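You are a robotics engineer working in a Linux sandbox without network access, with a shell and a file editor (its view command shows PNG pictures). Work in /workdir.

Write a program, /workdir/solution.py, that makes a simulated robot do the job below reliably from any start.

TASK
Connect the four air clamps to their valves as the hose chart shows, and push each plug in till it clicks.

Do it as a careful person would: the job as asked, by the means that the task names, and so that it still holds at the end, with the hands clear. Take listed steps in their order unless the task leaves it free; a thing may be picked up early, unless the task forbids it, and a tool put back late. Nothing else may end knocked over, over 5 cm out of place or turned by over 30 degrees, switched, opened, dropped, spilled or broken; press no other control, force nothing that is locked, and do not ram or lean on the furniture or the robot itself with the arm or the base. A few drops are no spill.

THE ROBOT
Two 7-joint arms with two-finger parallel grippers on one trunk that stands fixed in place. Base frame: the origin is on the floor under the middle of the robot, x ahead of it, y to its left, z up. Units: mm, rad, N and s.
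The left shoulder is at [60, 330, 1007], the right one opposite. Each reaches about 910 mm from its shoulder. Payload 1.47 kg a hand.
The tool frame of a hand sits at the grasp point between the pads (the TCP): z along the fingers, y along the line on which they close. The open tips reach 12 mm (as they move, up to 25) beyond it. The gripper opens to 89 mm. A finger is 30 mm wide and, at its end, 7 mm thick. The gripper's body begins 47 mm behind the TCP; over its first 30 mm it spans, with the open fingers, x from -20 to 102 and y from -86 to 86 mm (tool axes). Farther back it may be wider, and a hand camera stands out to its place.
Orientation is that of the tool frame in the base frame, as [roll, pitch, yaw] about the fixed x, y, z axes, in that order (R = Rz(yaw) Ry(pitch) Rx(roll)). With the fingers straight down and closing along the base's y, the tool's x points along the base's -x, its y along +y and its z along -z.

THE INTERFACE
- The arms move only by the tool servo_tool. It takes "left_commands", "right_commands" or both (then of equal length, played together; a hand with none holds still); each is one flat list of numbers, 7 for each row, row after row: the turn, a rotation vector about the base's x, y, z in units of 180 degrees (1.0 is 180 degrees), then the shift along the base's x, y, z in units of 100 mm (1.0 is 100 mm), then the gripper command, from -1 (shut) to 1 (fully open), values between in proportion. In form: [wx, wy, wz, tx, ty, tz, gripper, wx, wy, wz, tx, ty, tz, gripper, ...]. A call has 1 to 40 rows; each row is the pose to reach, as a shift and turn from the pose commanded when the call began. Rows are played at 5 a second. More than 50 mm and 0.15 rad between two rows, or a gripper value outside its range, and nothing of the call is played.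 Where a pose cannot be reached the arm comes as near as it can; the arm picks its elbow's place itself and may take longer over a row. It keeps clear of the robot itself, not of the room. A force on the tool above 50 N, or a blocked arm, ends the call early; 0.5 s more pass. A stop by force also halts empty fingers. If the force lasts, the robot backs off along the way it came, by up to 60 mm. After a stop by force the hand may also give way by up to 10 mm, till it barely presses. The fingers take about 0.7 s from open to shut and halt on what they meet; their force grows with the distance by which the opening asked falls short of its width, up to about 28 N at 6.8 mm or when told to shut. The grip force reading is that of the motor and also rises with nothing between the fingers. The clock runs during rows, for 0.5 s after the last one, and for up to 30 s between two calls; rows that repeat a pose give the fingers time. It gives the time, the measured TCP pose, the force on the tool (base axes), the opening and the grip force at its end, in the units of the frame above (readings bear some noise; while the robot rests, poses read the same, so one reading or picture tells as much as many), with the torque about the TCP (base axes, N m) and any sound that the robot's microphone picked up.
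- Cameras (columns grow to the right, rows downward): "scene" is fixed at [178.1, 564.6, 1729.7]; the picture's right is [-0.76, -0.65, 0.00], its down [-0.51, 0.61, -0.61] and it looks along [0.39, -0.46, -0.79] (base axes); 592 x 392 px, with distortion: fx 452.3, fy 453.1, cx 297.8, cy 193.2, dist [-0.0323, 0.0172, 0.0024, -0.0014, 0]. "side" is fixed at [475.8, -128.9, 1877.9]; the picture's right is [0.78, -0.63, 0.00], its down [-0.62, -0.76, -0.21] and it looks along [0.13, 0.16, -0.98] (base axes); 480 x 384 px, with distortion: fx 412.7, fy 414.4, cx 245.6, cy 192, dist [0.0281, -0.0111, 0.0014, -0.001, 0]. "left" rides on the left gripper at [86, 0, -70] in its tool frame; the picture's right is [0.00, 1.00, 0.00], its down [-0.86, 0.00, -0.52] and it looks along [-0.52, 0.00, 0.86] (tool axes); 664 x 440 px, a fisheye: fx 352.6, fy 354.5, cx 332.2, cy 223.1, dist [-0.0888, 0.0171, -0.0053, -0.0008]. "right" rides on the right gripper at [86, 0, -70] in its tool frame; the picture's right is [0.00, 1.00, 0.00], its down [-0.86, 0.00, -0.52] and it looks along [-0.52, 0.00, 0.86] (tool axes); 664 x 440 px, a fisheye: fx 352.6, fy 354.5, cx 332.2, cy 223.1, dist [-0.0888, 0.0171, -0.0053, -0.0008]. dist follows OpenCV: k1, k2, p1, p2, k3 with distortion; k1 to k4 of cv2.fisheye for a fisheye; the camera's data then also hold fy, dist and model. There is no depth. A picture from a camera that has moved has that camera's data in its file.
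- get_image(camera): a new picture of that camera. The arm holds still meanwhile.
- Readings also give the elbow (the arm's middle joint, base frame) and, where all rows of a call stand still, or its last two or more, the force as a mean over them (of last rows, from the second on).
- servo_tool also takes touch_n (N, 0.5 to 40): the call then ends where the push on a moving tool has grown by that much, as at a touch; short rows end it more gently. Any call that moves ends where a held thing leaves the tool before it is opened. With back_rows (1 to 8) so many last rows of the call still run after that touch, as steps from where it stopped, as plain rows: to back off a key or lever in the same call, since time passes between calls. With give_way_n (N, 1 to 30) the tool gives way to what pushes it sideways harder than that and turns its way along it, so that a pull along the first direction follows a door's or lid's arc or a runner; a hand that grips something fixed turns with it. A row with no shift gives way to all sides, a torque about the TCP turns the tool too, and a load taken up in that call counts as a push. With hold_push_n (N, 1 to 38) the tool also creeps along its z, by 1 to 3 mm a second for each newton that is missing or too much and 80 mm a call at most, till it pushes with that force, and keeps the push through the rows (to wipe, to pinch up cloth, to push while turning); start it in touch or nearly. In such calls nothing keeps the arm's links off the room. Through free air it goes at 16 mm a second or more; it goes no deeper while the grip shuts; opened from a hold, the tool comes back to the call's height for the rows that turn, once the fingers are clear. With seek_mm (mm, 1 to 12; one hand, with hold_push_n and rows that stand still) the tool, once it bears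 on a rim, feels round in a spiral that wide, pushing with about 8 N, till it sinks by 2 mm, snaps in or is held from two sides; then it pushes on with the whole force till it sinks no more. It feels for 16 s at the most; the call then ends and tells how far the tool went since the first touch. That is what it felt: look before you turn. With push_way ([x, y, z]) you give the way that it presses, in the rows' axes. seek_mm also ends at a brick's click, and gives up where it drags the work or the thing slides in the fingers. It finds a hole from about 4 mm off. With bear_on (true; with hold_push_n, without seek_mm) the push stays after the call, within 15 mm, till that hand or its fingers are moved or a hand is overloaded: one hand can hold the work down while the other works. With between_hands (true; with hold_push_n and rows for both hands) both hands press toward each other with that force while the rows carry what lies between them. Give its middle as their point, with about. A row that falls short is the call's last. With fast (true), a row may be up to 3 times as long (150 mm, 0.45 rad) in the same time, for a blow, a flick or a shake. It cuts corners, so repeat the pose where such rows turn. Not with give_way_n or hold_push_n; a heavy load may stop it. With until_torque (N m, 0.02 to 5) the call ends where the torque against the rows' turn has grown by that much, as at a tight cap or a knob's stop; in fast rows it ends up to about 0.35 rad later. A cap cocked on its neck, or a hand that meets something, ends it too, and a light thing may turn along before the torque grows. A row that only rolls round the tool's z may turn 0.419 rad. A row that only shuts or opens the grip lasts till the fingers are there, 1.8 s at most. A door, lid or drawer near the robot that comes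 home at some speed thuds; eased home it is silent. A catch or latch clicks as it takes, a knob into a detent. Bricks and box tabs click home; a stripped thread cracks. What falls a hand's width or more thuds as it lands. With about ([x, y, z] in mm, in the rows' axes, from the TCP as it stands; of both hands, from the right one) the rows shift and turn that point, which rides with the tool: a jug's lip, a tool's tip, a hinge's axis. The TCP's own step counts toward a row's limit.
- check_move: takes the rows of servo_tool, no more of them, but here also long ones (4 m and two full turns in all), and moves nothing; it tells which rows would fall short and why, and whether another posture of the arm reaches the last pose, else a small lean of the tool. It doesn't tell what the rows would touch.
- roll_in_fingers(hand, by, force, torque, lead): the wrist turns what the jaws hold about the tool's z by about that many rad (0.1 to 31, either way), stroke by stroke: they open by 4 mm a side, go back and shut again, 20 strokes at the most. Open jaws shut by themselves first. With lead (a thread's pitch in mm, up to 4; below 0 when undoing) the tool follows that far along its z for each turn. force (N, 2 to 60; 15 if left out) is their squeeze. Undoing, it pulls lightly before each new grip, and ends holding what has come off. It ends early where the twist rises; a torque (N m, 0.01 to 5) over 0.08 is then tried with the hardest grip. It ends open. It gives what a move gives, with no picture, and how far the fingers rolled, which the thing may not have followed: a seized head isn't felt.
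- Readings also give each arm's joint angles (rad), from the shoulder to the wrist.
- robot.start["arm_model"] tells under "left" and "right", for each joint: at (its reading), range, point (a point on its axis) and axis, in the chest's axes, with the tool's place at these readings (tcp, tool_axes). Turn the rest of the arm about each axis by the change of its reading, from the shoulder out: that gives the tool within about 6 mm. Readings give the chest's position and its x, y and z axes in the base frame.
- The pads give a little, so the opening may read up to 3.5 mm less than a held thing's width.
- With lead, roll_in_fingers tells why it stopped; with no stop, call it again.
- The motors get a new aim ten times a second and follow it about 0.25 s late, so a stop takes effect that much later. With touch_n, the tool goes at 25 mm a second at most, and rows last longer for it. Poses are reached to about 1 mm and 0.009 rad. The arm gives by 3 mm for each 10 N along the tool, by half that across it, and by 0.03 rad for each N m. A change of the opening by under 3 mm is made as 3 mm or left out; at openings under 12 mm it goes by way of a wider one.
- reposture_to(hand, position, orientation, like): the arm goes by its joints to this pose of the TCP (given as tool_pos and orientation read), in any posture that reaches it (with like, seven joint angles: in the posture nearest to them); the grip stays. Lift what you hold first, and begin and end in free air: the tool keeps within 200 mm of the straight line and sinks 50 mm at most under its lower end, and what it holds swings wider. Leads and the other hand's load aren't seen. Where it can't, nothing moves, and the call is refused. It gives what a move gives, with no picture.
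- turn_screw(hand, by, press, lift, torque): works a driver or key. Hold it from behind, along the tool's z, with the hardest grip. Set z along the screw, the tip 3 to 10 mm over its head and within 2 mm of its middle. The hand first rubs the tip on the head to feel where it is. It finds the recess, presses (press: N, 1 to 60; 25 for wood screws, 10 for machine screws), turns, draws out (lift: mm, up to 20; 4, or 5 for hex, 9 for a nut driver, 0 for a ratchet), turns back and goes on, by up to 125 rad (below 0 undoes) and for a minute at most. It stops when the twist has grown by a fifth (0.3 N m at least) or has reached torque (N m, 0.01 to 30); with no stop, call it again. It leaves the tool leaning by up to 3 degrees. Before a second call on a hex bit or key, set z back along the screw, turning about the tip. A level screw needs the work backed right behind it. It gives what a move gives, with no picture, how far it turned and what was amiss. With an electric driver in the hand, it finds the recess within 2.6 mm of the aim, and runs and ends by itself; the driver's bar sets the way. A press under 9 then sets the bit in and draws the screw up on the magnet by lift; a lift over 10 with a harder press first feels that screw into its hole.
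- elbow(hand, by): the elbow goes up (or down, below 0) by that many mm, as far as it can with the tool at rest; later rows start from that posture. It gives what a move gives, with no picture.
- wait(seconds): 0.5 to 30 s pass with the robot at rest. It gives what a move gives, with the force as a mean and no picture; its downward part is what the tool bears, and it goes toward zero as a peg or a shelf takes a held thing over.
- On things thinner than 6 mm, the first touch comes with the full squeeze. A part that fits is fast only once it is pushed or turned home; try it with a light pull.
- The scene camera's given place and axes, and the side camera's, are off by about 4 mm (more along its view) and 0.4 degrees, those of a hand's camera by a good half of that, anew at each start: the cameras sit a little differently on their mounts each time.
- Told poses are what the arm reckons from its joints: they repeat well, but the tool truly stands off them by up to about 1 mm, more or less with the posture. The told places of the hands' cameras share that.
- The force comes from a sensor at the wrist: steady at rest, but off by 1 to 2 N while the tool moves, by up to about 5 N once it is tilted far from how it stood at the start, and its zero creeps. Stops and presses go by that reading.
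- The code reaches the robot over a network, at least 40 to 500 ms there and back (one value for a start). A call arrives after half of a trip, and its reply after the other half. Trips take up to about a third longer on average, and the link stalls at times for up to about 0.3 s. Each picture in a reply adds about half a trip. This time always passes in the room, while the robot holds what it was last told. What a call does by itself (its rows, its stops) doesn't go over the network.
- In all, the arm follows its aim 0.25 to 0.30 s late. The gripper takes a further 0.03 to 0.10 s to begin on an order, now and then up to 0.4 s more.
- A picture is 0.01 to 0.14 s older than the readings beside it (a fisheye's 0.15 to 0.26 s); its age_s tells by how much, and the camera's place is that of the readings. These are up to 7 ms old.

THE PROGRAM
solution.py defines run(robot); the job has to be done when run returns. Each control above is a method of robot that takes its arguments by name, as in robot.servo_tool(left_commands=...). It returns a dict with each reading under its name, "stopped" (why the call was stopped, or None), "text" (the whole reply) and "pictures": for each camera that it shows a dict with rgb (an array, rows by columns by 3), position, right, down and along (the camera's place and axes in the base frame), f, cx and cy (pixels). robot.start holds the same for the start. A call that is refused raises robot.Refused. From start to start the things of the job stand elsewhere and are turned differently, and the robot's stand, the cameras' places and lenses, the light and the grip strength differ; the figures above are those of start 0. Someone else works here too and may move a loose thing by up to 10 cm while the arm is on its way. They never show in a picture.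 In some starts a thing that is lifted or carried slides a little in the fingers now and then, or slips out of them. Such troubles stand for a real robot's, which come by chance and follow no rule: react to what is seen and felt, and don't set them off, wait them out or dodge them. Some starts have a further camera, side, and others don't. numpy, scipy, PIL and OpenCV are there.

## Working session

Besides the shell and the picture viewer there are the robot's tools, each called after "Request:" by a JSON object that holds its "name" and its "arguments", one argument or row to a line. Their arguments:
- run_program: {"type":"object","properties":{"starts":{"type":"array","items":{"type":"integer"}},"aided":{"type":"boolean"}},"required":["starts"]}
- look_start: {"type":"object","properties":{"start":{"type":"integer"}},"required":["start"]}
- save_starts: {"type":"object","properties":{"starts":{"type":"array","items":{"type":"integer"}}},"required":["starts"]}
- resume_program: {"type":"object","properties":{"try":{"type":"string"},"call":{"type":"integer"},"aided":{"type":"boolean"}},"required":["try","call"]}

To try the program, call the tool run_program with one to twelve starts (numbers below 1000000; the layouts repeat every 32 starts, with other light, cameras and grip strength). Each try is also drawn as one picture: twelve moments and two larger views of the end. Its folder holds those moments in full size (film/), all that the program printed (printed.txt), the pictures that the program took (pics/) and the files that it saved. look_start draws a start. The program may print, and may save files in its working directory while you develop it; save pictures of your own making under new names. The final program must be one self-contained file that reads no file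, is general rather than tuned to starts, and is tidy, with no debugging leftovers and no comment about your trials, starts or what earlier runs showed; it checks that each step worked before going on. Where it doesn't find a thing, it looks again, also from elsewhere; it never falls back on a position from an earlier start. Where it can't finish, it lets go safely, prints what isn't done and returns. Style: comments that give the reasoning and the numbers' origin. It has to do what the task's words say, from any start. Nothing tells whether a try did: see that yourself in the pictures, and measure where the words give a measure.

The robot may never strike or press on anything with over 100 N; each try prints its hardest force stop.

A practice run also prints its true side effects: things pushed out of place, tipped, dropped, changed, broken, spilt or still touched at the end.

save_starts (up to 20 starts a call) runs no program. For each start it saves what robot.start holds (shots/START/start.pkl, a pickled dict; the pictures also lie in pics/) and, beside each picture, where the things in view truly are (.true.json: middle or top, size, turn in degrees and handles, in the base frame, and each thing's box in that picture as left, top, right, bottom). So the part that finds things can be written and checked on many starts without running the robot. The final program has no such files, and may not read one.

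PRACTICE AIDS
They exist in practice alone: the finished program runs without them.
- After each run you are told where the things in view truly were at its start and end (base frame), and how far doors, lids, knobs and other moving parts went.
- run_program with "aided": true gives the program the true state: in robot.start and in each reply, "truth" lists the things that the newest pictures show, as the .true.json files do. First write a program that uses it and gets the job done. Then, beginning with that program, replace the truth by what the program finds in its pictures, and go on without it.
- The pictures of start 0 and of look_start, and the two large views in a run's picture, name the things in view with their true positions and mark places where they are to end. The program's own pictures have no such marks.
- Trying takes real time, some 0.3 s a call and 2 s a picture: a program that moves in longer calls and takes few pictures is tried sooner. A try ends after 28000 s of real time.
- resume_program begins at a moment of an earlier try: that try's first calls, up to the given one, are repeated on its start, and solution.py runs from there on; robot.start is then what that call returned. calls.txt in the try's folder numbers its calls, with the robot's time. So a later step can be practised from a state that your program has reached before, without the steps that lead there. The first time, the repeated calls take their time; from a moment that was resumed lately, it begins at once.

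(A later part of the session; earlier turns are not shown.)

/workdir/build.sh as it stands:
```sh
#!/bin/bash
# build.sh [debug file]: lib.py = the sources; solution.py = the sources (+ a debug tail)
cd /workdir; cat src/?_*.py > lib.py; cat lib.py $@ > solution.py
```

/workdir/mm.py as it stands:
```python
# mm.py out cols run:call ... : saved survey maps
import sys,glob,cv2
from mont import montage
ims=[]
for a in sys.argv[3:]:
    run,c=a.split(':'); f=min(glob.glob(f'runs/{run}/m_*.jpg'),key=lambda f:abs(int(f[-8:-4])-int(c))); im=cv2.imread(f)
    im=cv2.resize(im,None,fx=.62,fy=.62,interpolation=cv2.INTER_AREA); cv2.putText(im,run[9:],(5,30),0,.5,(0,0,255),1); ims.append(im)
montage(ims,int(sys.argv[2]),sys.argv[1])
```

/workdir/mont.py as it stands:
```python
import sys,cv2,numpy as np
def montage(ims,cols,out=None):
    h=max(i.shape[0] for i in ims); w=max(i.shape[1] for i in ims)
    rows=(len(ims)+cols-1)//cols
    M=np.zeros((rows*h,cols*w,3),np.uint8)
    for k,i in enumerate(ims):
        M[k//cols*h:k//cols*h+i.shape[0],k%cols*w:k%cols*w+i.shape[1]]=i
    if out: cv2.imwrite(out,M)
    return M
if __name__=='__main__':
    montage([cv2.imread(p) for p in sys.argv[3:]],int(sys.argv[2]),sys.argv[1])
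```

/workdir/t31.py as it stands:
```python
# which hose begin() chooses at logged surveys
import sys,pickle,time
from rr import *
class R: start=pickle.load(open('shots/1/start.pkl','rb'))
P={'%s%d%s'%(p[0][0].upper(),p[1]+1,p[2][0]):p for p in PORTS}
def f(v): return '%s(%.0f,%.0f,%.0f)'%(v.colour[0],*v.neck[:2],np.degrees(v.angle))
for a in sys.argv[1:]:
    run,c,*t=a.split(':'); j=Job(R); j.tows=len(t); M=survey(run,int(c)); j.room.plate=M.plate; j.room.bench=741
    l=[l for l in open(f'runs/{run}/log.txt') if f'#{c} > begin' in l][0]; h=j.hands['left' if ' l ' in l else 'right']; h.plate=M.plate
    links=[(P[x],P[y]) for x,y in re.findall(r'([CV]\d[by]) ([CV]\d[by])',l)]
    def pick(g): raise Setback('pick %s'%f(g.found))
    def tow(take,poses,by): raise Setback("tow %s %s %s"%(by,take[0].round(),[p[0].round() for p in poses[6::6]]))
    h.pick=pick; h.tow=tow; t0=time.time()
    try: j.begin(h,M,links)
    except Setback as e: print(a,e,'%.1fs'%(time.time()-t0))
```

```bash
cd /workdir && cat src/c_bench.py src/d_chart.py
```

```text
# ------------------------------------------------- plugs and hoses on the bench

# A plug, measured from pictures (mm). Lengths count from its neck, where the
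# coloured boot meets the steel hexagon; the nipple is the last 9 mm.
PLUG_TIP, PLUG_HEX, PLUG_BOOT = 32.0, 23.0, 12.0
PLUG_AXIS = 5.5             # a lying plug's axis over the bench
HOSE_LENGTH = 345.0         # from boot to boot
HOSE_STEP = 5.0             # hoses are traced in steps of this length


class Plug:
    """A plug that lies on the bench; its hose may lift its boot, which tilts it nose down."""

    def __init__(self, colour, neck, angle, score, tilt=0.0):
        self.colour, self.neck, self.angle, self.score, self.tilt = colour, neck, angle, score, tilt
        self.way, self.side = np.cos(tilt) * heading(angle) - np.sin(tilt) * UP, heading(angle + np.pi / 2)
        self.top = np.cross(self.way, self.side)

    def at(self, along, across=0.0):
        return self.neck + np.multiply.outer(along, self.way) + np.multiply.outer(across, self.side)

    def turned(self, angle, about):
        """The same plug, turned on the bench about a place along it."""
        neck = self.at(about) - turn(UP * angle) @ self.way * about
        return Plug(self.colour, neck, self.angle + angle, self.score, self.tilt)

    def distance(self, other):
        """How far the two ends lie from those of another plug, on average."""
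        ends = np.array([-PLUG_BOOT, PLUG_TIP])
        return np.linalg.norm(self.at(ends) - other.at(ends), axis=1).mean()


BOOT_SPOTS = np.r_[lattice((-2.5, -4.5, -6.5), (-3, 0, 3)), lattice((-9,), (-2, 2))]
HEX_SPOTS = lattice(np.arange(3, 22, 3), (-3.5, 0, 3.5))
FLANK_SPOTS = lattice(np.arange(3, 22, 3), (-10, 10))
TAIL_SPOTS = lattice((-12, -15, -18), (0,))


class Map:
    """The bench from above, from pictures that were all taken from one point."""

    def __init__(self, views, plate, x, y, step=1.0):
        self.plate, self.eye, self.traces = plate, views[0].pos, {}
        self.grid = Grid(x, y, plate.bench + PLUG_AXIS, step)
        # The plate hides the bench under its base and, seen aslant, behind its blocks.
        self.on_plate = False
        for height, margin in ((0, 0), (PORT_HEIGHT, 12)):
            share = height / (self.eye[2] - plate.bench)
            local = plate.local(self.grid.points + share * (self.eye - self.grid.points))
            self.on_plate |= (np.abs(local[..., 0] + 33) < 108 - margin) & (np.abs(local[..., 1]) < 170 - margin)
        rgb = np.zeros(local.shape, np.float32)
        quality = np.zeros(local.shape[:2])
        for view in views:
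            uv = view.project(self.grid.points)
            colours, margin = lookup(view.rgb, uv), self.margin(uv, len(views) > 1)
            # Most of what is in view is bench; dividing by it takes out the colour cast.
            lit = (margin > 0) & ~self.on_plate & (colours.sum(-1) > 150)
            if lit.any():
                better = margin > quality
                rgb[better] = (150 * colours / np.median(colours[lit], 0))[better]
                quality = np.maximum(quality, margin)
        # Against the bench, steel reads -0.12, a blue boot -0.55 and a yellow one 0.6.
        self.rgb, self.tint = rgb, warmth(rgb)
        self.colour = {"blue": ramp(-self.tint, 0.16, 0.45), "yellow": ramp(self.tint, 0.05, 0.45)}
        soft, grey = (cv2.GaussianBlur(image, (0, 0), 0.7 / step) for image in (self.tint, rgb.mean(-1)))
        # A hexagon that mirrors the lamp has no tint left, but is brighter than the bench round it.
        around = cv2.medianBlur(np.uint8(np.clip(grey, 40, 255)), int(30 / step) + 1)
        self.glint = ramp(grey / around, 1.08, 1.2) * (np.abs(soft) < 0.1)
        self.steel = np.maximum(ramp(-soft, 0.03, 0.08) * (1 - ramp(-soft, 0.18, 0.26)), self.glint)
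        self.bare = (np.abs(soft) < 0.08) & (grey > 70) & (self.glint < 0.5)
        self.room = self.room_without([])

    def room_without(self, plugs):
        """Each place's distance to the nearest thing other than these plugs and their hoses."""
        bare = self.bare.astype(np.uint8)
        for plug in plugs:
            for point in (*self.course(plug), *plug.at(np.arange(-PLUG_BOOT, PLUG_TIP + 1, 4))[:, :2]):
                row, column = np.rint((point - self.grid.origin) / self.grid.step).astype(int).tolist()
                cv2.circle(bare, (column, row), int(10 / self.grid.step), 1, -1)
        return self.grid.step * cv2.distanceTransform(bare * ~self.on_plate, cv2.DIST_L2, 5)

    @staticmethod
    def margin(uv, fingers_open):
        """Pixels to the picture's rim, its dark corners or the open fingers."""
        u, v = np.abs(uv[..., 0] - 332), uv[..., 1]
        margin = np.minimum(np.minimum(v, 420 - v), 325 - np.hypot(u, v - 223))
        return np.minimum(margin, np.maximum(265 - v, 105 - u)) if fingers_open else margin

    def spots(self, image, poses, spots):
        """The image's mean over spots in a plug's own axes, for poses (x, y, angle)."""
        cos, sin = np.cos(poses[..., 2:]), np.sin(poses[..., 2:])
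        points = np.stack([poses[..., :1] + cos * spots[:, 0] - sin * spots[:, 1],
                           poses[..., 1:2] + sin * spots[:, 0] + cos * spots[:, 1]], -1)
        return self.grid.sample(image, points).mean(-1)

    def plug_scores(self, colour, poses):
        paint = self.colour[colour]
        # The blurred edge of a blue hose has steel's tint, and so has the plate: neither counts.
        steel = self.spots(self.steel * ~self.on_plate - paint, poses, HEX_SPOTS)
        return (self.spots(paint, poses, BOOT_SPOTS) * steel
                * (1 - 0.8 * self.spots(self.steel, poses, FLANK_SPOTS))
                * (0.7 + 0.3 * self.spots(paint, poses, TAIL_SPOTS)))

    def settle(self, colour, pose):
        """Refines a plug's pose: centred across it, and along it on the boot's face."""
        paint = self.colour[colour]
        # Other hoses are left out, so that one beside the plug doesn't draw the fit.
        steel = np.maximum(ramp(-self.tint, 0.02, 0.09), self.glint) * (1 - np.maximum(*self.colour.values()))
        hexagon, boot = np.arange(4, 23, 2), np.arange(-10, -1, 2)
        for size in (1.0, 0.5, 0.25, 0.12):
            poses = pose + lattice(*[range(-2, 3)] * 3) * size * [0.8, 0.8, 0.05]
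            fit = (self.spots(paint, poses, lattice(np.arange(-2.5, 0, 0.5), range(-3, 4)))
                   - self.spots(paint, poses, lattice(np.arange(0.5, 3, 0.5), range(-3, 4))))
            for across in range(9):
                weight = 0.5 * np.cos(across * np.pi / 11)
                fit += weight * (1.5 * self.spots(steel, poses, lattice(hexagon, (-across, across)))
                                 + 0.7 * self.spots(paint, poses, lattice(boot, (-0.8 * across, 0.8 * across)))
                                 + 0.3 * self.spots(steel, poses, lattice((26, 28), (-0.5 * across, 0.5 * across))))
            pose = poses[fit.argmax()]
        neck = np.array([pose[0], pose[1], self.plate.bench + PLUG_AXIS])
        # The boot's face is seen at its top, 4.5 mm over the axis: take out that parallax.
        sight, way = self.eye - neck, heading(pose[2])
        return neck + way * 4.5 * (sight @ way) / sight[2], wrap(pose[2])

    def plugs(self, least=0.25):
        """The plugs on the bench, the clearest first."""
        offsets = lattice((-2, 0, 2), (-2, 0, 2), np.arange(0, 2 * np.pi, 0.1))
        offsets[:, :2] += 4.5 * np.stack([np.cos(offsets[:, 2]), np.sin(offsets[:, 2])], 1)
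        found = []
        for colour in COLOURS:
            # Boots are the places where the colour is wider than a hose.
            wide = cv2.GaussianBlur(self.colour[colour], (0, 0), 3 / self.grid.step)
            window = np.ones((int(5 / self.grid.step),) * 2)
            peaks = (wide > 0.4) & (wide == cv2.dilate(wide, window)) & ~self.on_plate
            for x, y, _ in self.grid.points[peaks]:
                poses = offsets + [x, y, 0]
                scores = self.plug_scores(colour, poses)
                if scores.max() > least:
                    found.append((scores.max(), colour, poses[scores.argmax()]))
        plugs = []
        for score, colour, pose in sorted(found, key=lambda f: -f[0]):
            middle = pose[:2] + 10 * heading(pose[2])[:2]
            if all(np.linalg.norm(plug.at(10)[:2] - middle) > 10 for plug in plugs):
                plugs.append(Plug(colour, *self.settle(colour, pose), score))
        return plugs

    def trace(self, plug):
        """Follows the hose from a plug's boot, by a beam search that favours gentle bends.

        For each step, gives the paths that were kept (cheapest first), their headings and their costs.
        A step over bare bench costs 1.
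        """
        if plug in self.traces:
            return self.traces[plug]
        own = cv2.GaussianBlur(self.colour[plug.colour], (0, 0), 1.0)
        # Where the other colour crosses, the hose may well run underneath.
        cover = self.colour[COLOURS[1 - COLOURS.index(plug.colour)]]
        cover = ramp(cv2.dilate(cover, np.ones((3, 3))), 0, 0.5)
        hose = np.maximum(0.85 * ramp(own, 0.02, 0.35) + 0.15 * own, 0.6 * cover)
        bends = np.radians([0, -4, 4, -9, 9, -15, 15, -22, 22, -31, 31])
        paths = plug.at(-PLUG_BOOT)[None, None, :2]
        angles, costs, last_bends = np.array([plug.angle + np.pi]), np.zeros(1), np.zeros(1)
        steps = self.traces[plug] = [(paths, angles, costs)]
        for _ in range(int(1.2 * HOSE_LENGTH / HOSE_STEP)):
            new_angles = angles[:, None] + bends
            strides = HOSE_STEP * np.stack([np.cos(new_angles), np.sin(new_angles)], -1)
            points = paths[:, -1:] + strides
            new_costs = (costs[:, None] + 1 - self.grid.sample(hose, points) + 1.5 * bends ** 2
                         + 1.5 * (bends - last_bends[:, None]) ** 2).ravel()
            order = np.argsort(new_costs)
            cells = np.rint(np.c_[points.reshape(-1, 2) / 2, new_angles.ravel() / 0.15]) @ [1, 2048, 2048 ** 2]
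            keep = order[np.sort(np.unique(cells[order], return_index=True)[1])[:250]]
            paths = np.concatenate([paths[keep // len(bends)], points.reshape(-1, 1, 2)[keep]], 1)
            angles, costs, last_bends = new_angles.ravel()[keep], new_costs[keep], bends[keep % len(bends)]
            steps.append((paths, angles, costs))
        return steps

    def course(self, plug):
        """The likeliest course of a plug's hose, to a little past its middle."""
        return self.trace(plug)[int(0.6 * HOSE_LENGTH / HOSE_STEP)][0][0]

    def leads_onto_plate(self, plug):
        return self.grid.sample(np.float32(self.on_plate), self.course(plug)).max() > 0.5

    def fold(self, plug):
        """To which side of a plug its hose is folded: 1 for its left, -1 for its right."""
        strides = np.diff(self.course(plug), axis=0)
        return -np.sign(wrap(np.diff(np.arctan2(strides[:, 1], strides[:, 0]))).sum())

    def uncovered(self, plug):
        """For how many mm behind a plug no hose of the other colour lies over its own."""
        course = np.r_[plug.at(np.array([0, -HOSE_STEP]))[:, :2], self.course(plug)]
        points = np.linspace(course[:-1], course[1:], 5, endpoint=False, axis=1)
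        across = np.diff(course, axis=0)[:, None, ::-1] * [1, -1] / HOSE_STEP
        own = np.max([self.grid.sample(self.colour[plug.colour], points + k * across) for k in range(-2, 3)], 0)
        other = self.grid.sample(self.colour[COLOURS[1 - COLOURS.index(plug.colour)]], points)
        return np.flatnonzero(((other > 0.4) & (own < 0.25)).ravel()).min(initial=HOSE_LENGTH)

    def pair_cost(self, a, b):
        """How badly two plugs do as the two ends of one hose: about 5 if they are, 25 or more if not."""
        cost = 25
        for one, other in ((a, b), (b, a)):
            for count, (paths, angles, costs) in enumerate(self.trace(one)):
                near = ((np.linalg.norm(paths[:, -1] - other.at(-PLUG_BOOT)[:2], axis=1) < HOSE_STEP)
                        & (np.cos(angles - other.angle) > 0.6))
                cost = min(cost, costs.min(initial=25, where=near) + abs(count * HOSE_STEP - HOSE_LENGTH) / 12)
        # A hose that nobody has touched lies folded, its plugs side by side.
        offset = b.neck - a.neck
        folded = abs(offset @ a.way) < 14 and 28 < abs(offset @ a.side) < 48 and a.way @ b.way > 0.9
        return cost + (0 if folded else 6)

    def anchor_cost(self, plug, mouth):
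        """Likewise for a plug's hose leading to the plug that stands in a port."""
        sight = mouth + 50 * UP - self.eye
        seen = (self.eye + sight * (self.plate.bench - self.eye[2]) / sight[2])[:2]
        # The hose arches toward the camera there, so it only has to come near.
        return min(costs.min(initial=25, where=np.linalg.norm(paths[:, -1] - seen, axis=1) < 70)
                   for paths, _, costs in self.trace(plug)[25:])


# ------------------------------------------------------------ the hose chart

# The chart, measured from pictures (mm, to the right and down from its lines' middle).
# In each row a blue and a yellow line join a valve's name to a clamp's.
LINE_HALF, ROW_PITCH, LINE_GAP = 75.5, 54.0, 18.0
VALVE_DIGIT, CLAMP_DIGIT = -92.0, 177.0
CLAMP_PRINT = 0.94          # the clamps' names are printed smaller by this much
ROW_DOWN = (np.arange(4) - 1.5) * ROW_PITCH
LINE_ENDS = np.array([(side * LINE_HALF, row + shift * LINE_GAP)
                      for shift in (-0.5, 0.5) for row in ROW_DOWN for side in (-1, 1)])


class Chart:
    """The chart's pose: x, y, z of its lines' middle, yaw, and how far it leans back."""

    def __init__(self, pose):
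        self.centre = np.array(pose[:3])
        # Its own axes point to the right, down and into the board.
        self.axes = turn(UP * pose[3]) @ turn([0, pose[4], 0]) @ np.array([[0, 0, 1], [-1, 0, 0], [0, -1, 0]])

    def points(self, places):
        return self.centre + places @ self.axes[:, :2].T

    def distance(self, points):
        """How far points are from the board (420 by 300 mm) and the stand behind it."""
        return box_distance((points - self.centre) @ self.axes, [-215, -155, -3], [215, 155, 100])

    def patch(self, view, middle, half, scale=1.0):
        places = scale * Grid((-half[0], half[0]), (-half[1], half[1]), 0, 0.5).points[..., :2]
        return view.sample(view.grey, self.points(places + middle))

    def read(self, view):
        """For each valve, the index of its clamp; None if the digits are not clear.

        The valves are listed as 1 to 4, so their digits serve as the patterns for the clamps'.
        """
        patterns = [self.patch(view, (VALVE_DIGIT, row), (9, 12), 1 / CLAMP_PRINT) for row in ROW_DOWN]
        digits = [self.patch(view, (CLAMP_DIGIT, row), (14, 17)) for row in ROW_DOWN]
        fits = np.array([[cv2.matchTemplate(digit, pattern, cv2.TM_CCOEFF_NORMED).max() for pattern in patterns]
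                         for digit in digits])
        clamps = fits.argmax(1).tolist()
        return clamps if len(set(clamps)) == 4 and fits.max(1).min() > 0.8 else None


def line_ends(view, guess):
    """Pixels of the ends of the chart's eight lines, in the order of LINE_ENDS, or None."""
    places = Grid((-480, 480), (-220, 220), 0, 1.5).points[..., :2]
    tint = warmth(view.sample(view.rgb, guess.points(places)))
    # Taking off the surroundings' tint leaves what is narrow and coloured, in any light.
    tint -= cv2.medianBlur(np.uint8(127 * tint + 128), 31) / 127 - 128 / 127
    strokes = []
    for sign in (-1, 1):
        _, labels, stats, _ = cv2.connectedComponentsWithStats(np.uint8(sign * tint > 0.15))
        strokes.append([])
        for label in np.flatnonzero(stats[1:, cv2.CC_STAT_AREA] > 80) + 1:
            spots = places[labels == label]
            sizes, ways = np.linalg.eigh(np.cov(spots.T))
            if sizes[1] > 100 * sizes[0] and abs(ways[0, 1]) > 0.9:
                half = np.sqrt(3 * sizes[1]) * ways[:, 1] * np.sign(ways[0, 1])
                strokes[-1].append(spots.mean(0) + [-half, half])
    for blue in strokes[0]:
        length = np.linalg.norm(blue[1] - blue[0])
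        stacks = [sorted((s for s in kind if np.abs(s - blue)[:, 0].max() < 0.3 * length), key=lambda s: s[0, 1])
                  for kind in strokes]
        if [len(stack) for stack in stacks] == [4, 4]:
            return view.project(guess.points(np.reshape(stacks, (-1, 2))))
    return None


def find_chart(view, plate):
    """The chart as one picture shows it, or None."""
    # Any plane behind the plate keeps straight lines straight, so a rough guess will do.
    guess = np.r_[plate.centre + [300, 0, 60], 0, 0.5]
    ends = line_ends(view, Chart(guess))
    if ends is None:
        return None
    fit = least_squares(lambda pose: (view.project(Chart(pose).points(LINE_ENDS)) - ends).ravel(), guess,
                        loss="soft_l1", x_scale=[1, 1, 1, 0.01, 0.01])
    return Chart(fit.x) if np.median(np.abs(fit.fun)) < 1.5 else None
```

```bash
cd /workdir && cat src/e_arm.py src/f_room.py debug_tail.py
```

```text
# ------------------------------------------------------------------ the arms

FULL_OPENING = 89.0
FINGER_TIP = 24.7           # the nearly shut fingers' ends lie this far beyond the TCP
FINGER_HALF = 15.0          # half a finger's width
WRIST = 247.0               # the wrist lies this far behind the TCP
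WRIST_REACH = 685.0         # and works well up to this far from the shoulder
CAMERA_AT = np.array([86.0, 0.0, -70.0])
CAMERA_TILT = 0.543         # the camera looks this far (rad) from the tool's z toward its -x
ELBOW_UP = np.array([0.6, 0.6, -0.3, 1.6, 0.0, 1.0, 0.0])   # the posture that all others are sought near
# Balls (x, y, z, radius in tool axes) that cover the hand behind its fingers, and the camera.
HAND_BALLS = np.array([(0, -28, -30, 18), (0, 28, -30, 18), (0, -50, -60, 20), (0, 50, -60, 20), (0, 0, -60, 20),
                       (8, 0, -85, 30), (0, -28, -105, 35), (0, 28, -105, 35), (0, 0, -150, 42),
                       (-38, 0, -92, 22), (-38, 0, -104, 20),
                       (0, 0, -200, 44), (0, 0, -250, 50), (94, 0, -83, 22), (62, 0, -115, 14)], float)


class Setback(Exception):
    """A step did not work out; the job goes on from a fresh look."""


def aimed(eye, target, top):
    """The tool pose that puts the camera at eye, with the picture's top toward top."""
    axes = frame(target - eye, top) @ turn([0, CAMERA_TILT, 0])
    return eye - axes @ CAMERA_AT, axes


class Arm:
    """One arm: its kinematics, its last readings and its moves."""

    def __init__(self, robot, name):
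        self.robot, self.name, self.side = robot, name, 1 if name == "left" else -1
        start = robot.start
        model, chest = start["arm_model"][name], np.array(start["chest axes"], float).T
        self.rest, self.limits = np.array(model["at"]), np.array(model["range"])
        self.pivots = np.array(model["point"]) @ chest.T + start["chest position"]
        self.spindles = np.array([unit(chest @ a) for a in model["axis"]])
        self.crosses = np.array([np.cross(np.eye(3), a) for a in self.spindles])
        self.rest_pos = chest @ model["tcp"] + start["chest position"]
        self.rest_axes = Rotation.from_matrix(chest @ np.array(model["tool_axes"]).T).as_matrix()
        self.opening = FULL_OPENING
        self.mount, self.gains = np.zeros(6), None
        self.plate = None
        self.sounds = ""
        self.note(start)

    def note(self, reply):
        self.pos = np.array(reply[self.name + "_tool_pos"], float)
        self.axes = Rotation.from_euler("xyz", reply[self.name + "_orientation"]).as_matrix()
        self.force = np.array(reply[self.name + "_force"], float)
        self.joints = np.array(reply[self.name + "_joint angles"], float)
        self.width, self.stopped = reply[self.name + "_width"], reply["stopped"]
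        self.sounds += str(reply.get("heard") or "")

    def heard(self, sound):
        """Whether a sound was heard since it was last forgotten."""
        return sound in self.sounds

    def forget(self, sound):
        self.sounds = self.sounds.replace(sound, "")

    def forward(self, joints):
        """The tool's position and axes, and each joint's point and axis."""
        change = (joints - self.rest)[:, None, None]
        turns = np.eye(3) + np.sin(change) * self.crosses + (1 - np.cos(change)) * self.crosses @ self.crosses
        axes, shift, pivots, spindles = np.eye(3), np.zeros(3), np.zeros((7, 3)), np.zeros((7, 3))
        for i in range(7):
            pivots[i], spindles[i] = axes @ self.pivots[i] + shift, axes @ self.spindles[i]
            axes = axes @ turns[i]
            shift = pivots[i] - axes @ self.pivots[i]
        return axes @ self.rest_pos + shift, axes @ self.rest_axes, pivots, spindles

    def span(self, pos, axes):
        return np.linalg.norm(pos - WRIST * axes[:, 2] - self.pivots[0])

    def solve(self, pos, axes, near=None):
        """Joint angles for a pose, or None: the elbow-up ones, or those next to near."""
        if self.span(pos, axes) > WRIST_REACH + 35:
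            return None
        low, high = self.limits[:, 0] + 0.08, self.limits[:, 1] - 0.08
        low[3] = 0.55       # the elbow stays bent: stretched out, the arm cannot steer its tool
        joints = (ELBOW_UP if near is None else near).copy()
        for count in range(50):
            here, here_axes, pivots, spindles = self.forward(joints)
            error = np.r_[(pos - here) / 300, turn_between(here_axes, axes)]
            if np.abs(error).max() < 2e-3 and (near is not None or count > 10):
                joints[6] = wrap(joints[6]) if near is None else joints[6]
                return joints if low[6] < joints[6] < high[6] else None
            jacobian = np.vstack([np.cross(spindles, here - pivots).T / 300, spindles.T])
            for _ in range(2):
                inverse = jacobian.T @ np.linalg.inv(jacobian @ jacobian.T + 1e-3 * np.eye(6))
                step = inverse @ error
                if near is None and count < 30:
                    step += 0.3 * (np.eye(7) - inverse @ jacobian)[:, :6] @ (ELBOW_UP - joints)[:6]
                stuck = np.r_[(((joints <= low) & (step < 0)) | ((joints >= high) & (step > 0)))[:6], False]
                if not stuck.any():
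                    break
                jacobian[:, stuck] = 0
            joints += step / max(1, np.abs(step).max() / 0.4)
            joints[:6] = np.clip(joints, low, high)[:6]
        return None

    def drawn_in(self, pose):
        """A pose, moved level toward the shoulder as far as the arm's reach needs."""
        pos, axes = pose
        arm = pos - WRIST * axes[:, 2] - self.pivots[0]
        excess = np.hypot(*arm[:2]) - np.sqrt(WRIST_REACH ** 2 - arm[2] ** 2)
        return pos - max(excess, 0) * heading(azimuth(arm)), axes

    def balls(self, joints):
        """Centres and radii of balls that cover the hand, the wrist and the forearm."""
        pos, axes, pivots, _ = self.forward(joints)
        forearm = np.linspace(pivots[3], pivots[5], 5)
        return np.r_[pos + HAND_BALLS[:, :3] @ axes.T, forearm], np.r_[HAND_BALLS[:, 3], [60] * 5]

    def send(self, rows, **options):
        """Plays rows of (turn, shift) from the pose last commanded."""
        grip = float(np.clip(2 * self.opening / FULL_OPENING - 1, -1, 1))
        numbers = [float(v) for spin, shift in rows for v in (*spin / np.pi, *shift / 100, grip)]
        try:
            self.note(self.robot.servo_tool(**{self.name + "_commands": numbers}, **options))
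        except self.robot.Refused as refusal:
            raise Setback(f"the {self.name} arm was refused a move ({refusal})")

    def follow(self, poses, step=40.0, rest=0, **options):
        """Goes through poses in straight lines, in rows of at most step mm and 0.13 rad.

        The last row is repeated rest times, for the arm to settle.
        """
        waypoints, (pos, axes) = [], (self.pos, self.axes)
        for next_pos, next_axes in poses:
            spin = turn_between(axes, next_axes)
            count = int(max(np.linalg.norm(next_pos - pos) / step, np.linalg.norm(spin) / 0.13)) + 1
            waypoints += [(pos + (next_pos - pos) * k / count, turn(spin * k / count) @ axes)
                          for k in range(1, count + 1)]
            pos, axes = next_pos, next_axes
        waypoints += waypoints[-1:] * rest
        for first in range(0, len(waypoints), 40):
            self.send([(turn_between(self.axes, a), p - self.pos) for p, a in waypoints[first:first + 40]], **options)
            if self.stopped:
                break

    def travel(self, *poses, step=40.0, rest=0):
        """Follows poses through free air and makes sure of having arrived."""
        self.follow(poses, step, rest)
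        pos, axes = poses[-1]
        # Rows count from the pose commanded, which lay off the true one if the hand began under load.
        if not self.stopped and 4 < np.linalg.norm(pos - self.pos) < 25 and np.linalg.norm(self.force) < 5:
            self.follow(poses[-1:], step, rest)
        if self.stopped or np.linalg.norm(pos - self.pos) > 8 or np.linalg.norm(turn_between(self.axes, axes)) > 0.1:
            raise Setback(f"the {self.name} arm fell short of a pose ({self.stopped})")

    def swing(self, joints):
        """Goes to a posture by the joints."""
        pos, axes, _, _ = self.forward(joints)
        try:
            self.note(self.robot.reposture_to(
                hand=self.name, position=pos.tolist(), like=joints.tolist(),
                orientation=Rotation.from_matrix(axes).as_euler("xyz").tolist()))
        except self.robot.Refused:
            # Rows through the same postures do as well, only more slowly.
            self.travel(*[self.forward(step)[:2] for step in np.linspace(self.joints, joints, 13)[1:]])
        if self.stopped:
            raise Setback(f"the {self.name} arm was stopped ({self.stopped})")

    def set_opening(self, opening):
        self.opening = opening
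        if abs(self.width - opening) > 1:
            self.send([(np.zeros(3), np.zeros(3))] * 2)

    def look(self):
        # A picture is up to 0.26 s old, so the hand has to stand still before it.
        self.note(self.robot.wait(seconds=0.5))
        picture = self.robot.get_image(camera=self.name)["pictures"][self.name]
        if self.gains is None:
            self.gains = white_balance(picture)
        return View(picture, self.mount, self.gains)


# ------------------------------------------------------------ keeping clear

class Room:
    """What the arms have to keep clear of: bench, plate, standing plugs and chart."""

    def __init__(self):
        self.plate = None
        self.chart = None
        self.bench = BENCH_GUESS
        self.filled = set()

    def distances(self, points):
        """How far points are from the plate (base, blocks and collars), its standing plugs and the chart."""
        local = self.plate.local(points)
        gaps = [box_distance(local, [-140, -170, -60], [75, 170, 15 - PORT_HEIGHT]),
                box_distance(local, [-125, -156, -60], [72, 156, -12]),
                box_distance(np.c_[np.abs(local[:, 0]), local[:, 1:]], [35, -146, -60], [52, 146, 0])]
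        for port in self.filled:
            mouth = self.plate.mouth(port)
            gaps.append(box_distance(points, mouth - [7, 7, 0], mouth + [7, 7, 40]))
        if self.chart is not None:
            gaps.append(self.chart.distance(points))
        return np.min(gaps, 0)

    def clearance(self, arm, joints):
        """The gap (mm) between an arm, its fingers left out, and the nearest thing."""
        centres, radii = arm.balls(joints)
        if self.plate is None:
            # Before anything is known, allow for things 120 mm tall on the bench.
            return (centres[:, 2] - BENCH_GUESS - 120 - radii).min()
        return (np.minimum(self.distances(centres), centres[:, 2] - self.plate.bench) - radii).min()

    def fingers_fit(self, pose, opening):
        """Whether fingers that are so far open stay off everything but the bench."""
        # The fingers swing as they open, which draws their ends back to 12 mm beyond the TCP.
        end = np.interp(opening, (0, FULL_OPENING), (FINGER_TIP, 12))
        outside = opening / 2 + 7
        points = lattice(np.linspace(-FINGER_HALF, FINGER_HALF, 3), (-outside, outside), end - np.arange(0, 50, 15))
        return self.distances(pose[0] + points @ pose[1].T).min() > 4

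    def posture(self, arm, pose, gap=8, near=None):
        """Joint angles for a pose at which the arm is clear by gap, or None."""
        joints = arm.solve(*pose, near)
        return joints if joints is not None and self.clearance(arm, joints) >= gap else None

    def track(self, arm, joints, poses, gap=8):
        """The posture after going through poses without a change of branch, or None."""
        for pose in poses:
            joints = None if joints is None else self.posture(arm, pose, gap, joints)
        return joints

    def swing_is_clear(self, arm, start, end):
        """Whether a move by the joints keeps well over the bench and the hoses' arches."""
        floor = self.bench + 130
        for joints in np.linspace(start, end, 14)[1:-1]:
            pos, axes, _, _ = arm.forward(joints)
            tip = pos + FINGER_TIP * axes[:, 2]
            if tip[2] < floor or self.clearance(arm, joints) < 35:
                return False
            if self.chart is not None and self.chart.distance(tip[None])[0] < 50:
                return False
        return True


# ======== DEBUG TAIL ========
import time as _t, pickle as _pk, traceback as _tb
np.set_printoptions(precision=1, suppress=True, linewidth=200)
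_log = open('log.txt', 'w', buffering=1); _S = {'t': 0, 'n': 0, 'call': 0}
def _L(*a): print('%6.1f #%d' % (_S['t'], _S['call']), *a, file=_log)
def _f(v):
    if isinstance(v, Plug): return '%s(%.0f,%.0f,%.0f|%.2f)' % ((v.colour or 's')[0], v.neck[0], v.neck[1], np.degrees(v.angle), v.score) + ('t%.0f' % np.degrees(v.tilt) if v.tilt else '')
    if isinstance(v, Grasp): return 'G[%s %.0f]' % (_f(v.plug), np.degrees(v.slant))
    if isinstance(v, Errand): return 'E' + _f(v.port) + ('' if v.outward is None else '@%.0f' % np.degrees(v.outward))
    if isinstance(v, Arm): return v.name[0]
    if isinstance(v, (Map, View)): return '.'
    if isinstance(v, tuple) and len(v) == 3 and v[0] in ('clamp', 'valve') if isinstance(v, tuple) and v and isinstance(v[0], str) else False: return '%s%d%s' % (v[0][0].upper(), v[1] + 1, v[2][0])
    if isinstance(v, np.ndarray): return 'R' if v.shape == (3, 3) else str(v) if v.size < 17 else 'arr'
    if isinstance(v, (list, tuple)): return '(' + ' '.join(_f(x) for x in v[:9]) + ')'
    if isinstance(v, (float, np.floating)): return '%.2f' % v
    return str(v)[:150]
def _wrap(cls, name, quiet=False):
    raw = cls.__dict__.get(name)
    if raw is None: return
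    static = isinstance(raw, staticmethod); f = getattr(cls, name)
    def g(*a, **k):
        t = _t.process_time(); args = ' '.join(_f(x) for x in a[0 if static else 1:])
        if not quiet: _L('>', name, args[:60] if name not in ('regrip', 'pick') else '')
        try: r = f(*a, **k)
        except Setback as e: _L('!', name, e); raise
        if quiet or r is not None: _L('<', name, args if name == 'bring' else '', '=', _f(r))
        return r
    setattr(cls, name, staticmethod(g) if static else g)
for _n in 'find_plate read_chart tow pick regrip unplug park'.split(): _wrap(Hand, _n)
_sg = Hand.slide
def _slide(h, g, c):
    r = _sg(h, g, c); _L('< sight = %s/%.1f' % ('?' if r is None else '%.1f' % r, h.plate.centre[2] - (h.pos + h.axes @ (g.tip + (r or 0) * g.way))[2])); return r
Hand.slide = _slide
_dw = Hand.insert
def _ins(h, g, route, front, port):
    _L('errand', _f(port), 'front %.0f slant %.0f skew %.0f' % (np.degrees(front) % 360, np.degrees(g.slant), np.degrees(g.skew))); _dw(h, g, route, front, port)
    if 'truth' in h.robot.start:
        h.look(); m = h.plate.mouth(port); T = _S['truth']; T = T['things'] if isinstance(T, dict) else T
        _L('truez', [t['centre'][2] for t in T if 'plug' in t['name'] and np.hypot(*(t['centre'] - m)[:2]) < 6])
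Hand.insert = _ins
_ac = Map.anchor_cost
def _acost(m, p, a):
    r = _ac(m, p, a); _L('anchor_cost', _f(p), '%.1f' % r); return r
Map.anchor_cost = _acost
for _n in 'inspect press_home'.split(): _wrap(Hand, _n, True)
_se = Hand.seat
def _seat(h, g, a, f):
    r, w = _se(h, g, a, f); _L('< seat  =', r if 1.2 < -w[2] < 6 else None); _L('way', w); return r, w
Hand.seat = _seat
for _n in 'begin finish verify read_chart'.split(): _wrap(Job, _n)
for _n in 'bring'.split(): _wrap(Job, _n, True)
for _n in 'staging_spots'.split(): _wrap(Planner, _n, True)
def _wrapf(name):
    f = globals()[name]
    def g(*a):
        r = f(*a); _L('<', name, '=', _f(r)); return r
    globals()[name] = g
_br = Job.bring
def _bring(j, h, b, p, e):
    _L('clutter %.2f' % clutter(b, p), 'u', b.uncovered(p)); return _br(j, h, b, p, e)
Job.bring = _bring
for _n in 'hoses free_end plugged'.split(): _wrapf(_n)
def _draw(m, plugs, k=1.3):
    im = np.uint8(np.clip(m.rgb * 1.2, 0, 255))[..., ::-1].copy(); k = k * (1 if m.grid.step < 1 else m.grid.step); im = cv2.resize(im, None, fx=k, fy=k)[::-1, ::-1].copy(); H, W = im.shape[:2]
    def px(p): g = ((np.asarray(p)[:2] - m.grid.origin) / m.grid.step + .5) * k; return (int(round(W - g[1] - .5)), int(round(H - g[0] - .5)))
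    for p in plugs:
        cv2.polylines(im, [np.array([px(p.at(a, l)) for a, l in ((0, -6.3), (23, -6.3), (32, 0), (23, 6.3), (0, 6.3))])], True, (0, 0, 255), 1)
        cv2.putText(im, '%.2f' % p.score, px(p.at(36)), 0, .4, (0, 90, 0), 1)
    cv2.putText(im, '#%d %.0fs' % (_S['call'], _S['t']), (5, 18), 0, .6, (0, 0, 255), 2)
    return im
_plugs = Map.plugs
def _pl(m, *a, **k):
    r = _plugs(m, *a, **k); _L('plugs', _f(r))
    cv2.imwrite('%s_%04d.jpg' % ('m' if m.grid.step >= 1 else 'c', _S['call']), _draw(m, r)); return r
Map.plugs = _pl
class _Spy:
    def __init__(s, r): s.r = r; s.start = r.start; s.Refused = r.Refused
    def __getattr__(s, n):
        def g(**k):
            _S['call'] += 1; r = getattr(s.r, n)(**k); _S['t'] = r.get('time', _S['t']); _S['truth'] = r.get('truth')
            h = k.get('hand') or ('left' if 'left_commands' in k else 'right' if 'right_commands' in k else None)
            if h: _L('   ', n[:5], len(k.get(h + '_commands', [])) // 7, np.array(r[h + '_tool_pos']), 'F', np.array(r[h + '_force']), 'w', r[h + '_width'], 'q', np.array(r[h + '_joint angles']), r['stopped'] or '', r.get('heard') or '', 'SHORT' if 'short' in r['text'] or 'reach' in r['text'] else '')
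            elif r.get('heard'): _L('   ', n, r['heard'])
            return r
        return g
_run = run
def run(robot):
    t = _t.time(); import builtins
    globals()['print'] = lambda *a, **k: builtins.print(*a, **k) if k else (builtins.print(*a), _L('PRINT', *a))
    try: _run(_Spy(robot))
    except Exception: _tb.print_exc(file=_log); print(_tb.format_exc()[-400:])
    print('end t=%.0f real=%.0f calls=%d' % (_S['t'], _t.time() - t, _S['call']))
```

```bash
cd /workdir && ./build.sh debug_tail.py && sed -i 's/def tow(take,poses): raise Setback(.tow %s %s.%(take\[0\].round(),/def tow(take,poses,by): raise Setback("tow %s %s %s"%(by,take[0].round(),/' t31.py && grep -n "def tow" t31.py && python3 lg.py 036_start166 | tail -50
```

```text
12:    def tow(take,poses,by): raise Setback("tow %s %s %s"%(by,take[0].round(),[p[0].round() for p in poses[6::6]]))

  60 #47 B r u131 t0 >C4y/35f160 rg y(601,-246,110|0.74) 
 125 #97 F r >V2y/40f167 y(612,-279,-130|0.77) 
 189 #141 B r >C4b/35f167 rg rg b(628,-357,44|0.60) 
 270 #206 F r >V2b/35 rg rg rg b(624,-265,-117|0.87) 
 386 #293 B l >C1y/35 y(696,254,-103|0.87) 
 446 #334 F l >V3y/35 rg y(684,325,103|0.75) 
 533 #395 B l >C1b/35 rg b(607,323,-88|0.87) 
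 603 #450 F l >V3b/35 rg b(637,357,118|0.78) 
 687 #509 B l u132 b(852,179,-107|0.93) V1b@98- TOW
 718 #526 B l u149 t13 >V1b/35f200 b(644,270,-122|0.81) 
 775 #569 F l u124 >C2b/40s-10 rg b(636,298,117|0.77) 
 849 #623 B l u193 y(694,290,110|0.64) V1y@93- TOW
 881 #640 B l u90 y(765,212,61|0.64) V1y@93- c0.77 u179 y(757,122,-99|0.77) V1y@93- !ose was found within reach and with ro
 894 #649 B l u126 y(767,211,67|0.70) V1y@93- !ose was found within reach and with ro
 907 #659 B l u179 y(764,213,59|0.63) V1y@93- c1.00 y(757,122,-99|0.82) V1y@93- !ose was found within reach and with ro
 920 #669 B l u90 y(764,212,62|0.67) V1y@93- c0.81 u179 y(757,122,-99|0.73) V1y@93- !ose was found within reach and with ro
 933 #678 B l u129 y(767,211,67|0.68) V1y@93- !ose was found within reach and with ro
 945 #688 B l u177 y(764,213,60|0.64) V1y@93- c1.00 y(757,123,-97|0.84) V1y@93- !ose was found within reach and with ro
 958 #698 B l u91 y(765,212,61|0.65) V1y@93- c0.79 u180 y(758,122,-99|0.79) V1y@93- !ose was found within reach and with ro
 971 #707 B l u126 y(767,211,66|0.67) V1y@93- !ose was found within reach and with ro
 983 #717 B l u178 y(764,213,59|0.63) V1y@93- c1.00 y(757,122,-98|0.80) V1y@93- !ose was found within reach and with ro
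 997 #727 B l u89 y(765,212,62|0.64) V1y@93- c0.76 u179 y(757,122,-98|0.75) V1y@93- !ose was found within reach and with ro
1010 #736 B l u122 y(767,211,67|0.70) V1y@93- !ose was found within reach and with ro
1022 #746 B l u178 y(764,213,61|0.65) V1y@93- c1.00 y(757,123,-98|0.84) V1y@93- !ose was found within reach and with ro
1035 #756 B l u91 y(765,213,62|0.66) V1y@93- c0.78 u179 y(757,122,-98|0.73) V1y@93- !ose was found within reach and with ro
1048 #765 B l u123 y(767,211,68|0.70) V1y@93- !ose was found within reach and with ro
1060 #775 B l u179 y(764,213,60|0.63) V1y@93- c1.00 y(757,122,-98|0.80) V1y@93- !ose was found within reach and with ro
1073 #785 B l u89 y(764,212,61|0.60) V1y@93- c0.80 u180 y(757,122,-99|0.80) V1y@93- !ose was found within reach and with ro
1087 #794 B l u124 y(767,211,67|0.67) V1y@93- !ose was found within reach and with ro
1099 #804 B l u178 y(764,213,61|0.63) V1y@93- c1.00 y(756,122,-98|0.88) V1y@93- !ose was found within reach and with ro
1114 #814 B l u90 y(764,212,61|0.66) V1y@93- c0.82 u179 y(757,122,-99|0.73) V1y@93- !ose was found within reach and with ro
1127 #823 B l u126 y(767,211,67|0.67) V1y@93- !ose was found within reach and with ro
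1140 #833 B l u179 y(764,213,61|0.68) V1y@93- c1.00 y(756,123,-98|0.90) V1y@93- !ose was found within reach and with ro
1154 #843 B l u90 y(764,212,62|0.61) V1y@93- c0.78 u178 y(757,122,-99|0.75) V1y@93- !ose was found within reach and with ro
1166 #852 B l u126 y(767,211,67|0.69) V1y@93- !ose was found within reach and with ro
```

```bash
cd /workdir && python3 t31.py 036_start166:623 036_start166:640:1 036_start166:649:1 036_start166:659:1 036_start166:509; grep -n "#61[0-9]\|#62[0-9]\|#63[0-9]\|#640" runs/036_start166/log.txt | cut -c1-170; python3 mm.py v/a.png 2 036_start166:623 036_start166:640
```

```text
036_start166:623 tow False [713. 237. 769.] [array([ 720.,  234., 1069.]), array([ 671.,  465., 1072.]), array([764., 303., 879.])] 1.5s
036_start166:640:1 pick y(765,212,61) 0.4s
036_start166:649:1 pick y(767,211,67) 0.4s
036_start166:659:1 pick y(764,213,59) 0.5s
036_start166:509 tow False [860. 209. 770.] [array([669., 263., 849.])] 0.7s
683: 833.7 #610     servo 2 [607.   85.9 819.3] F [ 1.8 -0.9 17.9] w 12.9 q [ 0.3  0.4  0.2  2.  -1.5  0.4 -1.3]   
684: 834.7 #611     servo 2 [607.5  85.8 818.9] F [ 0.9 -0.3 19.6] w 12.9 q [ 0.3  0.5  0.2  2.  -1.5  0.4 -1.3]   
685: 836.8 #612     servo 8 [607.6  85.9 819. ] F [ 3.5 -1.9 -2.2] w 12.9 q [ 0.3  0.4  0.2  2.  -1.5  0.4 -1.3]   
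686: 836.8 #612 < press_home  = True
687: 838.4 #613     servo 2 [607.5  85.9 818.9] F [-0.4 -0.3 -2.3] w 21.5 q [ 0.3  0.4  0.2  2.  -1.5  0.4 -1.3]   
688: 840.2 #614     servo 6 [556.1  82.1 907.7] F [-0.2 -0.2 -2.3] w 21.5 q [ 0.3  0.1  0.2  2.2 -1.2  0.4 -1.6]   
689: 840.2 #614 < bring l . b(636,298,117|0.77) (EC2b) = True
690: 841.2 #615     servo 2 [556.   82.3 950.4] F [-0.6 -0.3 -2.6] w 21.5 q [ 0.3  0.   0.3  2.2 -1.   0.5 -1.7]   
691: 843.3 #616     repos 0 [ 689.   389.7 1003.9] F [-0.7 -0.3  0.6] w 21.5 q [ 0.1  0.6 -0.3  1.1  0.3  1.5 -1.8]   
692: 844.0 #617     servo 1 [ 688.8  390.4 1004.7] F [-0.8 -0.1  0.8] w 21.5 q [ 0.1  0.6 -0.3  1.1  0.3  1.5 -1.8]   
693: 845.4 #618     servo 2 [ 688.9  390.4 1004.8] F [-0.7 -0.2  0.7] w 88.4 q [ 0.1  0.6 -0.3  1.1  0.3  1.5 -1.8]   
694: 848.3 #621     servo 5 [688.6 330.8 971.5] F [-0.2  1.4  0.3] w 88.4 q [-0.2  0.7 -0.1  1.2  0.7  1.5 -2. ]   
695: 849.3 #623 > begin l . ((V1y C2y))
696: 849.3 #623 plugs (y(747,236,113|0.71) y(694,290,110|0.64) y(769,83,104|0.29))
697: 849.3 #623 < hoses = ((y(747,236,113|0.71) y(694,290,110|0.64)))
698: 849.3 #623 clutter 0.00 u 193
699: 849.3 #623 < bring l . y(694,290,110|0.64) (EV1y@93 EV1y@98 EV1y@103) = False
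700: 849.3 #623 < staging_spots  = (s(629,290,-60|0.00) s(749,330,-60|0.00) s(769,290,-60|0.00) s(709,370,-60|0.00))
701: 849.3 #623 > tow ([702.8 265.5 769.5] R) (([702.8 265.5 846.5] R) ([695.  267
702: 851.9 #624     servo 2 [688.6 331.1 971.1] F [-0.1  1.4  1. ] w 20.4 q [-0.2  0.7 -0.1  1.2  0.7  1.5 -2. ]   
703: 857.1 #625     repos 0 [702.7 265.9 955.2] F [-1.7 -1.4  0.7] w 20.4 q [ 0.4  1.  -0.4  0.7  0.   1.7  2. ]   
704: 858.5 #626     servo 4 [703.5 264.3 828.9] F [-0.5 -1.6  0.4] w 20.4 q [ 0.4  1.  -0.4  1.   0.   1.3  2.1]   
705: 859.6 #627     servo 3 [702.4 266.4 780. ] F [-1.1 -1.2  0.8] w 20.4 q [ 0.4  1.  -0.4  1.1  0.   1.2  2.1]   
706: 861.3 #628     servo 5 [702.5 265.1 768.7] F [-1.8 -0.9  3.2] w 20.4 q [ 0.4  1.  -0.4  1.1  0.   1.2  2.1]   
707: 862.7 #629     servo 2 [702.8 264.8 768.2] F [-1.  -1.3  2.8] w 3.7 q [ 0.4  1.  -0.3  1.1  0.   1.2  2.1]   
708: 870.2 #630     servo 34 [615.7 312.7 771.5] F [-0.5  0.1  0.1] w 3.3 q [-0.6  0.6  0.6  2.1  0.   0.4 -1.2]   
709: 871.4 #631     servo 2 [615.7 312.6 771.6] F [-0.6  0.6 -0.2] w 20.0 q [-0.6  0.6  0.6  2.1  0.   0.4 -1.2]   
710: 872.9 #632     servo 5 [614.7 312.9 954.8] F [-0.6  0.8 -0.6] w 20.0 q [-0.8  0.2  0.7  1.9  0.2  0.9 -1.2]   
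711: 875.1 #633     repos 0 [ 689.1  389.9 1004.5] F [-0.6  0.   0.3] w 20.0 q [ 0.1  0.6 -0.3  1.1  0.3  1.5 -1.8]   
712: 875.8 #634     servo 1 [ 688.8  389.9 1003.3] F [-0.6  0.   0.2] w 20.0 q [ 0.1  0.6 -0.3  1.1  0.3  1.5 -1.8]   
713: 877.2 #635     servo 2 [ 688.7  389.9 1003.2] F [-0.5  0.   0.3] w 88.8 q [ 0.1  0.6 -0.3  1.1  0.3  1.5 -1.8]   
714: 879.9 #638     servo 5 [688.4 330.4 972.4] F [-0.3  1.5  0.4] w 88.8 q [-0.2  0.7 -0.1  1.2  0.7  1.5 -2. ]   
715: 881.0 #640 > begin l . ((V1y C2y))
716: 881.0 #640 plugs (y(757,122,-99|0.77) y(765,212,61|0.64))
717: 881.0 #640 < hoses = ((y(757,122,-99|0.77) y(765,212,61|0.64)))
718: 881.0 #640 clutter 0.00 u 90
719: 881.0 #640 < bring l . y(765,212,61|0.64) (EV1y@93 EV1y@98 EV1y@103) = False
720: 881.0 #640 < staging_spots  = (s(709,290,-60|0.00) s(769,310,-60|0.00) s(789,270,-30|0.00) s(729,330,-60|0.00))
721: 881.0 #640 < staging_spots  = (s(729,290,-120|0.00) s(689,290,-120|0.00) s(729,330,-120|0.00) s(649,290,-120|0.00))
722: 881.0 #640 < staging_spots  = (s(649,270,-150|0.00) s(649,310,-150|0.00) s(609,270,-150|0.00) s(609,310,-150|0.00))
723: 881.0 #640 clutter 0.77 u 179
724: 881.0 #640 < bring l . y(757,122,-99|0.77) (EV1y@93 EV1y@98 EV1y@103) = False
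725: 881.0 #640 < staging_spots  = (s(669,290,-90|0.00) s(709,290,-60|0.00) s(769,310,-60|0.00) s(629,290,-90|0.00))
726: 881.0 #640 < staging_spots  = (s(729,290,-120|0.00) s(689,290,-120|0.00) s(649,290,-120|0.00) s(729,330,-120|0.00))
727: 881.0 #640 < staging_spots  = (s(649,270,-150|0.00) s(609,270,-150|0.00) s(649,310,-150|0.00) s(609,310,-150|0.00))
728: 881.0 #640 ! begin no hose was found within reach and with room to lay it out
729: 881.0 #640 PRINT trying again: no hose was found within reach and with room to lay it out
```

View /workdir/v/a.png

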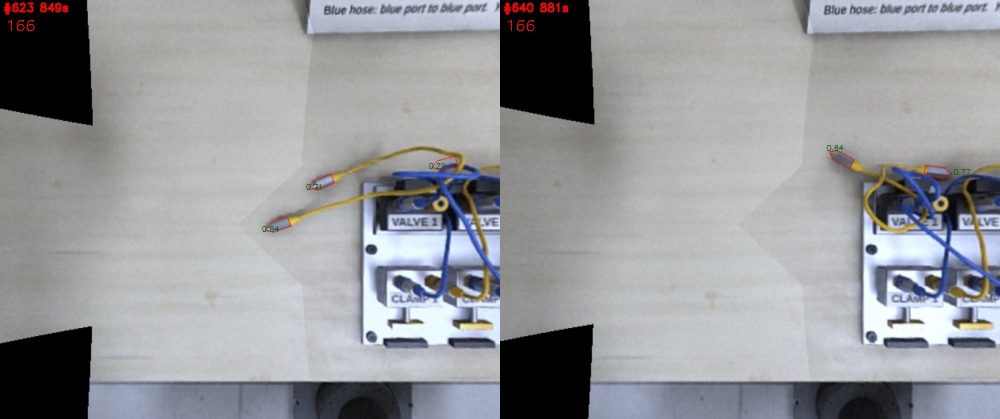

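```bash
cd /workdir && python3 mkres.py 036_start166 614 8 && ./build.sh debug_tail.py res.py && sed -n 1,3p runs/036_start166/calls.txt && grep -n "^ *61[3-6]\b" runs/036_start166/calls.txt | cut -c1-150
```

```text
10
1 2.3 s reposture_to
2 3.0 s servo_tool
3 9.6 s reposture_to
613:613 838.4 s servo_tool
614:614 840.2 s servo_tool
615:615 841.2 s servo_tool
616:616 843.3 s reposture_to
```

Request:
{"name": "resume_program", "arguments": {
  "try": "036_start166",
  "call": 614
}}

```text
start 166: the program ran to its end; ended at 1448 s after 448 calls; force stops 0; side effects: none; picture: runs/040_start166/film.png
truly, at the start (base frame, mm): blue hose middle [580.0, 416.0, 743.0]; blue hose plug middle [607.0, 312.0, 746.0], turned 94.0 degrees; blue hose plug middle [569.0, 309.0, 746.0], turned 94.0 degrees; yellow hose middle [614.0, -338.0, 744.0]; yellow hose plug middle [598.0, -235.0, 746.0], turned -166.0 degrees; yellow hose plug middle [562.0, -242.0, 746.0], turned 175.0 degrees; blue hose middle [674.0, -369.0, 745.0]; blue hose plug middle [688.0, -261.0, 746.0], turned -46.0 degrees; blue hose plug middle [666.0, -268.0, 746.0], turned -88.0 degrees; yellow hose middle [698.0, 351.0, 743.0]; yellow hose plug middle [694.0, 244.0, 746.0], turned 77.0 degrees; yellow hose plug middle [657.0, 252.0, 746.0], turned 77.0 degrees; blue hose middle [865.0, 275.0, 743.0]; blue hose plug middle [850.0, 169.0, 746.0], turned 141.0 degrees; blue hose plug middle [814.0, 180.0, 746.0], turned 145.0 degrees; yellow hose middle [713.0, -357.0, 744.0]
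truly, at the end (base frame, mm): blue hose middle [693.0, 96.0, 812.0]; blue hose plug middle [624.0, 168.0, 807.0], turned -174.0 degrees; blue hose plug middle [712.0, 8.0, 806.0], turned 153.0 degrees; yellow hose middle [703.0, -42.0, 814.0]; yellow hose plug middle [625.0, -108.0, 806.0], turned -48.0 degrees; yellow hose plug middle [712.0, 52.0, 806.0], turned 16.0 degrees; blue hose middle [701.0, -12.0, 816.0]; blue hose plug middle [712.0, 88.0, 806.0], turned -153.0 degrees; blue hose plug middle [625.0, -72.0, 806.0], turned 165.0 degrees; yellow hose middle [704.0, 65.0, 815.0]; yellow hose plug middle [624.0, 131.0, 807.0], turned -158.0 degrees; yellow hose plug middle [712.0, -28.0, 806.0], turned 133.0 degrees; blue hose middle [685.0, 166.0, 839.0]; blue hose plug middle [712.0, 168.0, 806.0], turned -171.0 degrees; blue hose plug middle [625.0, 87.0, 807.0], turned -53.0 degrees; yellow hose middle [715.0, -60.0, 858.0]
trying again: the fingers shut to 0.0 mm, which is not the plug alone
end t=1448 real=950 calls=448
```

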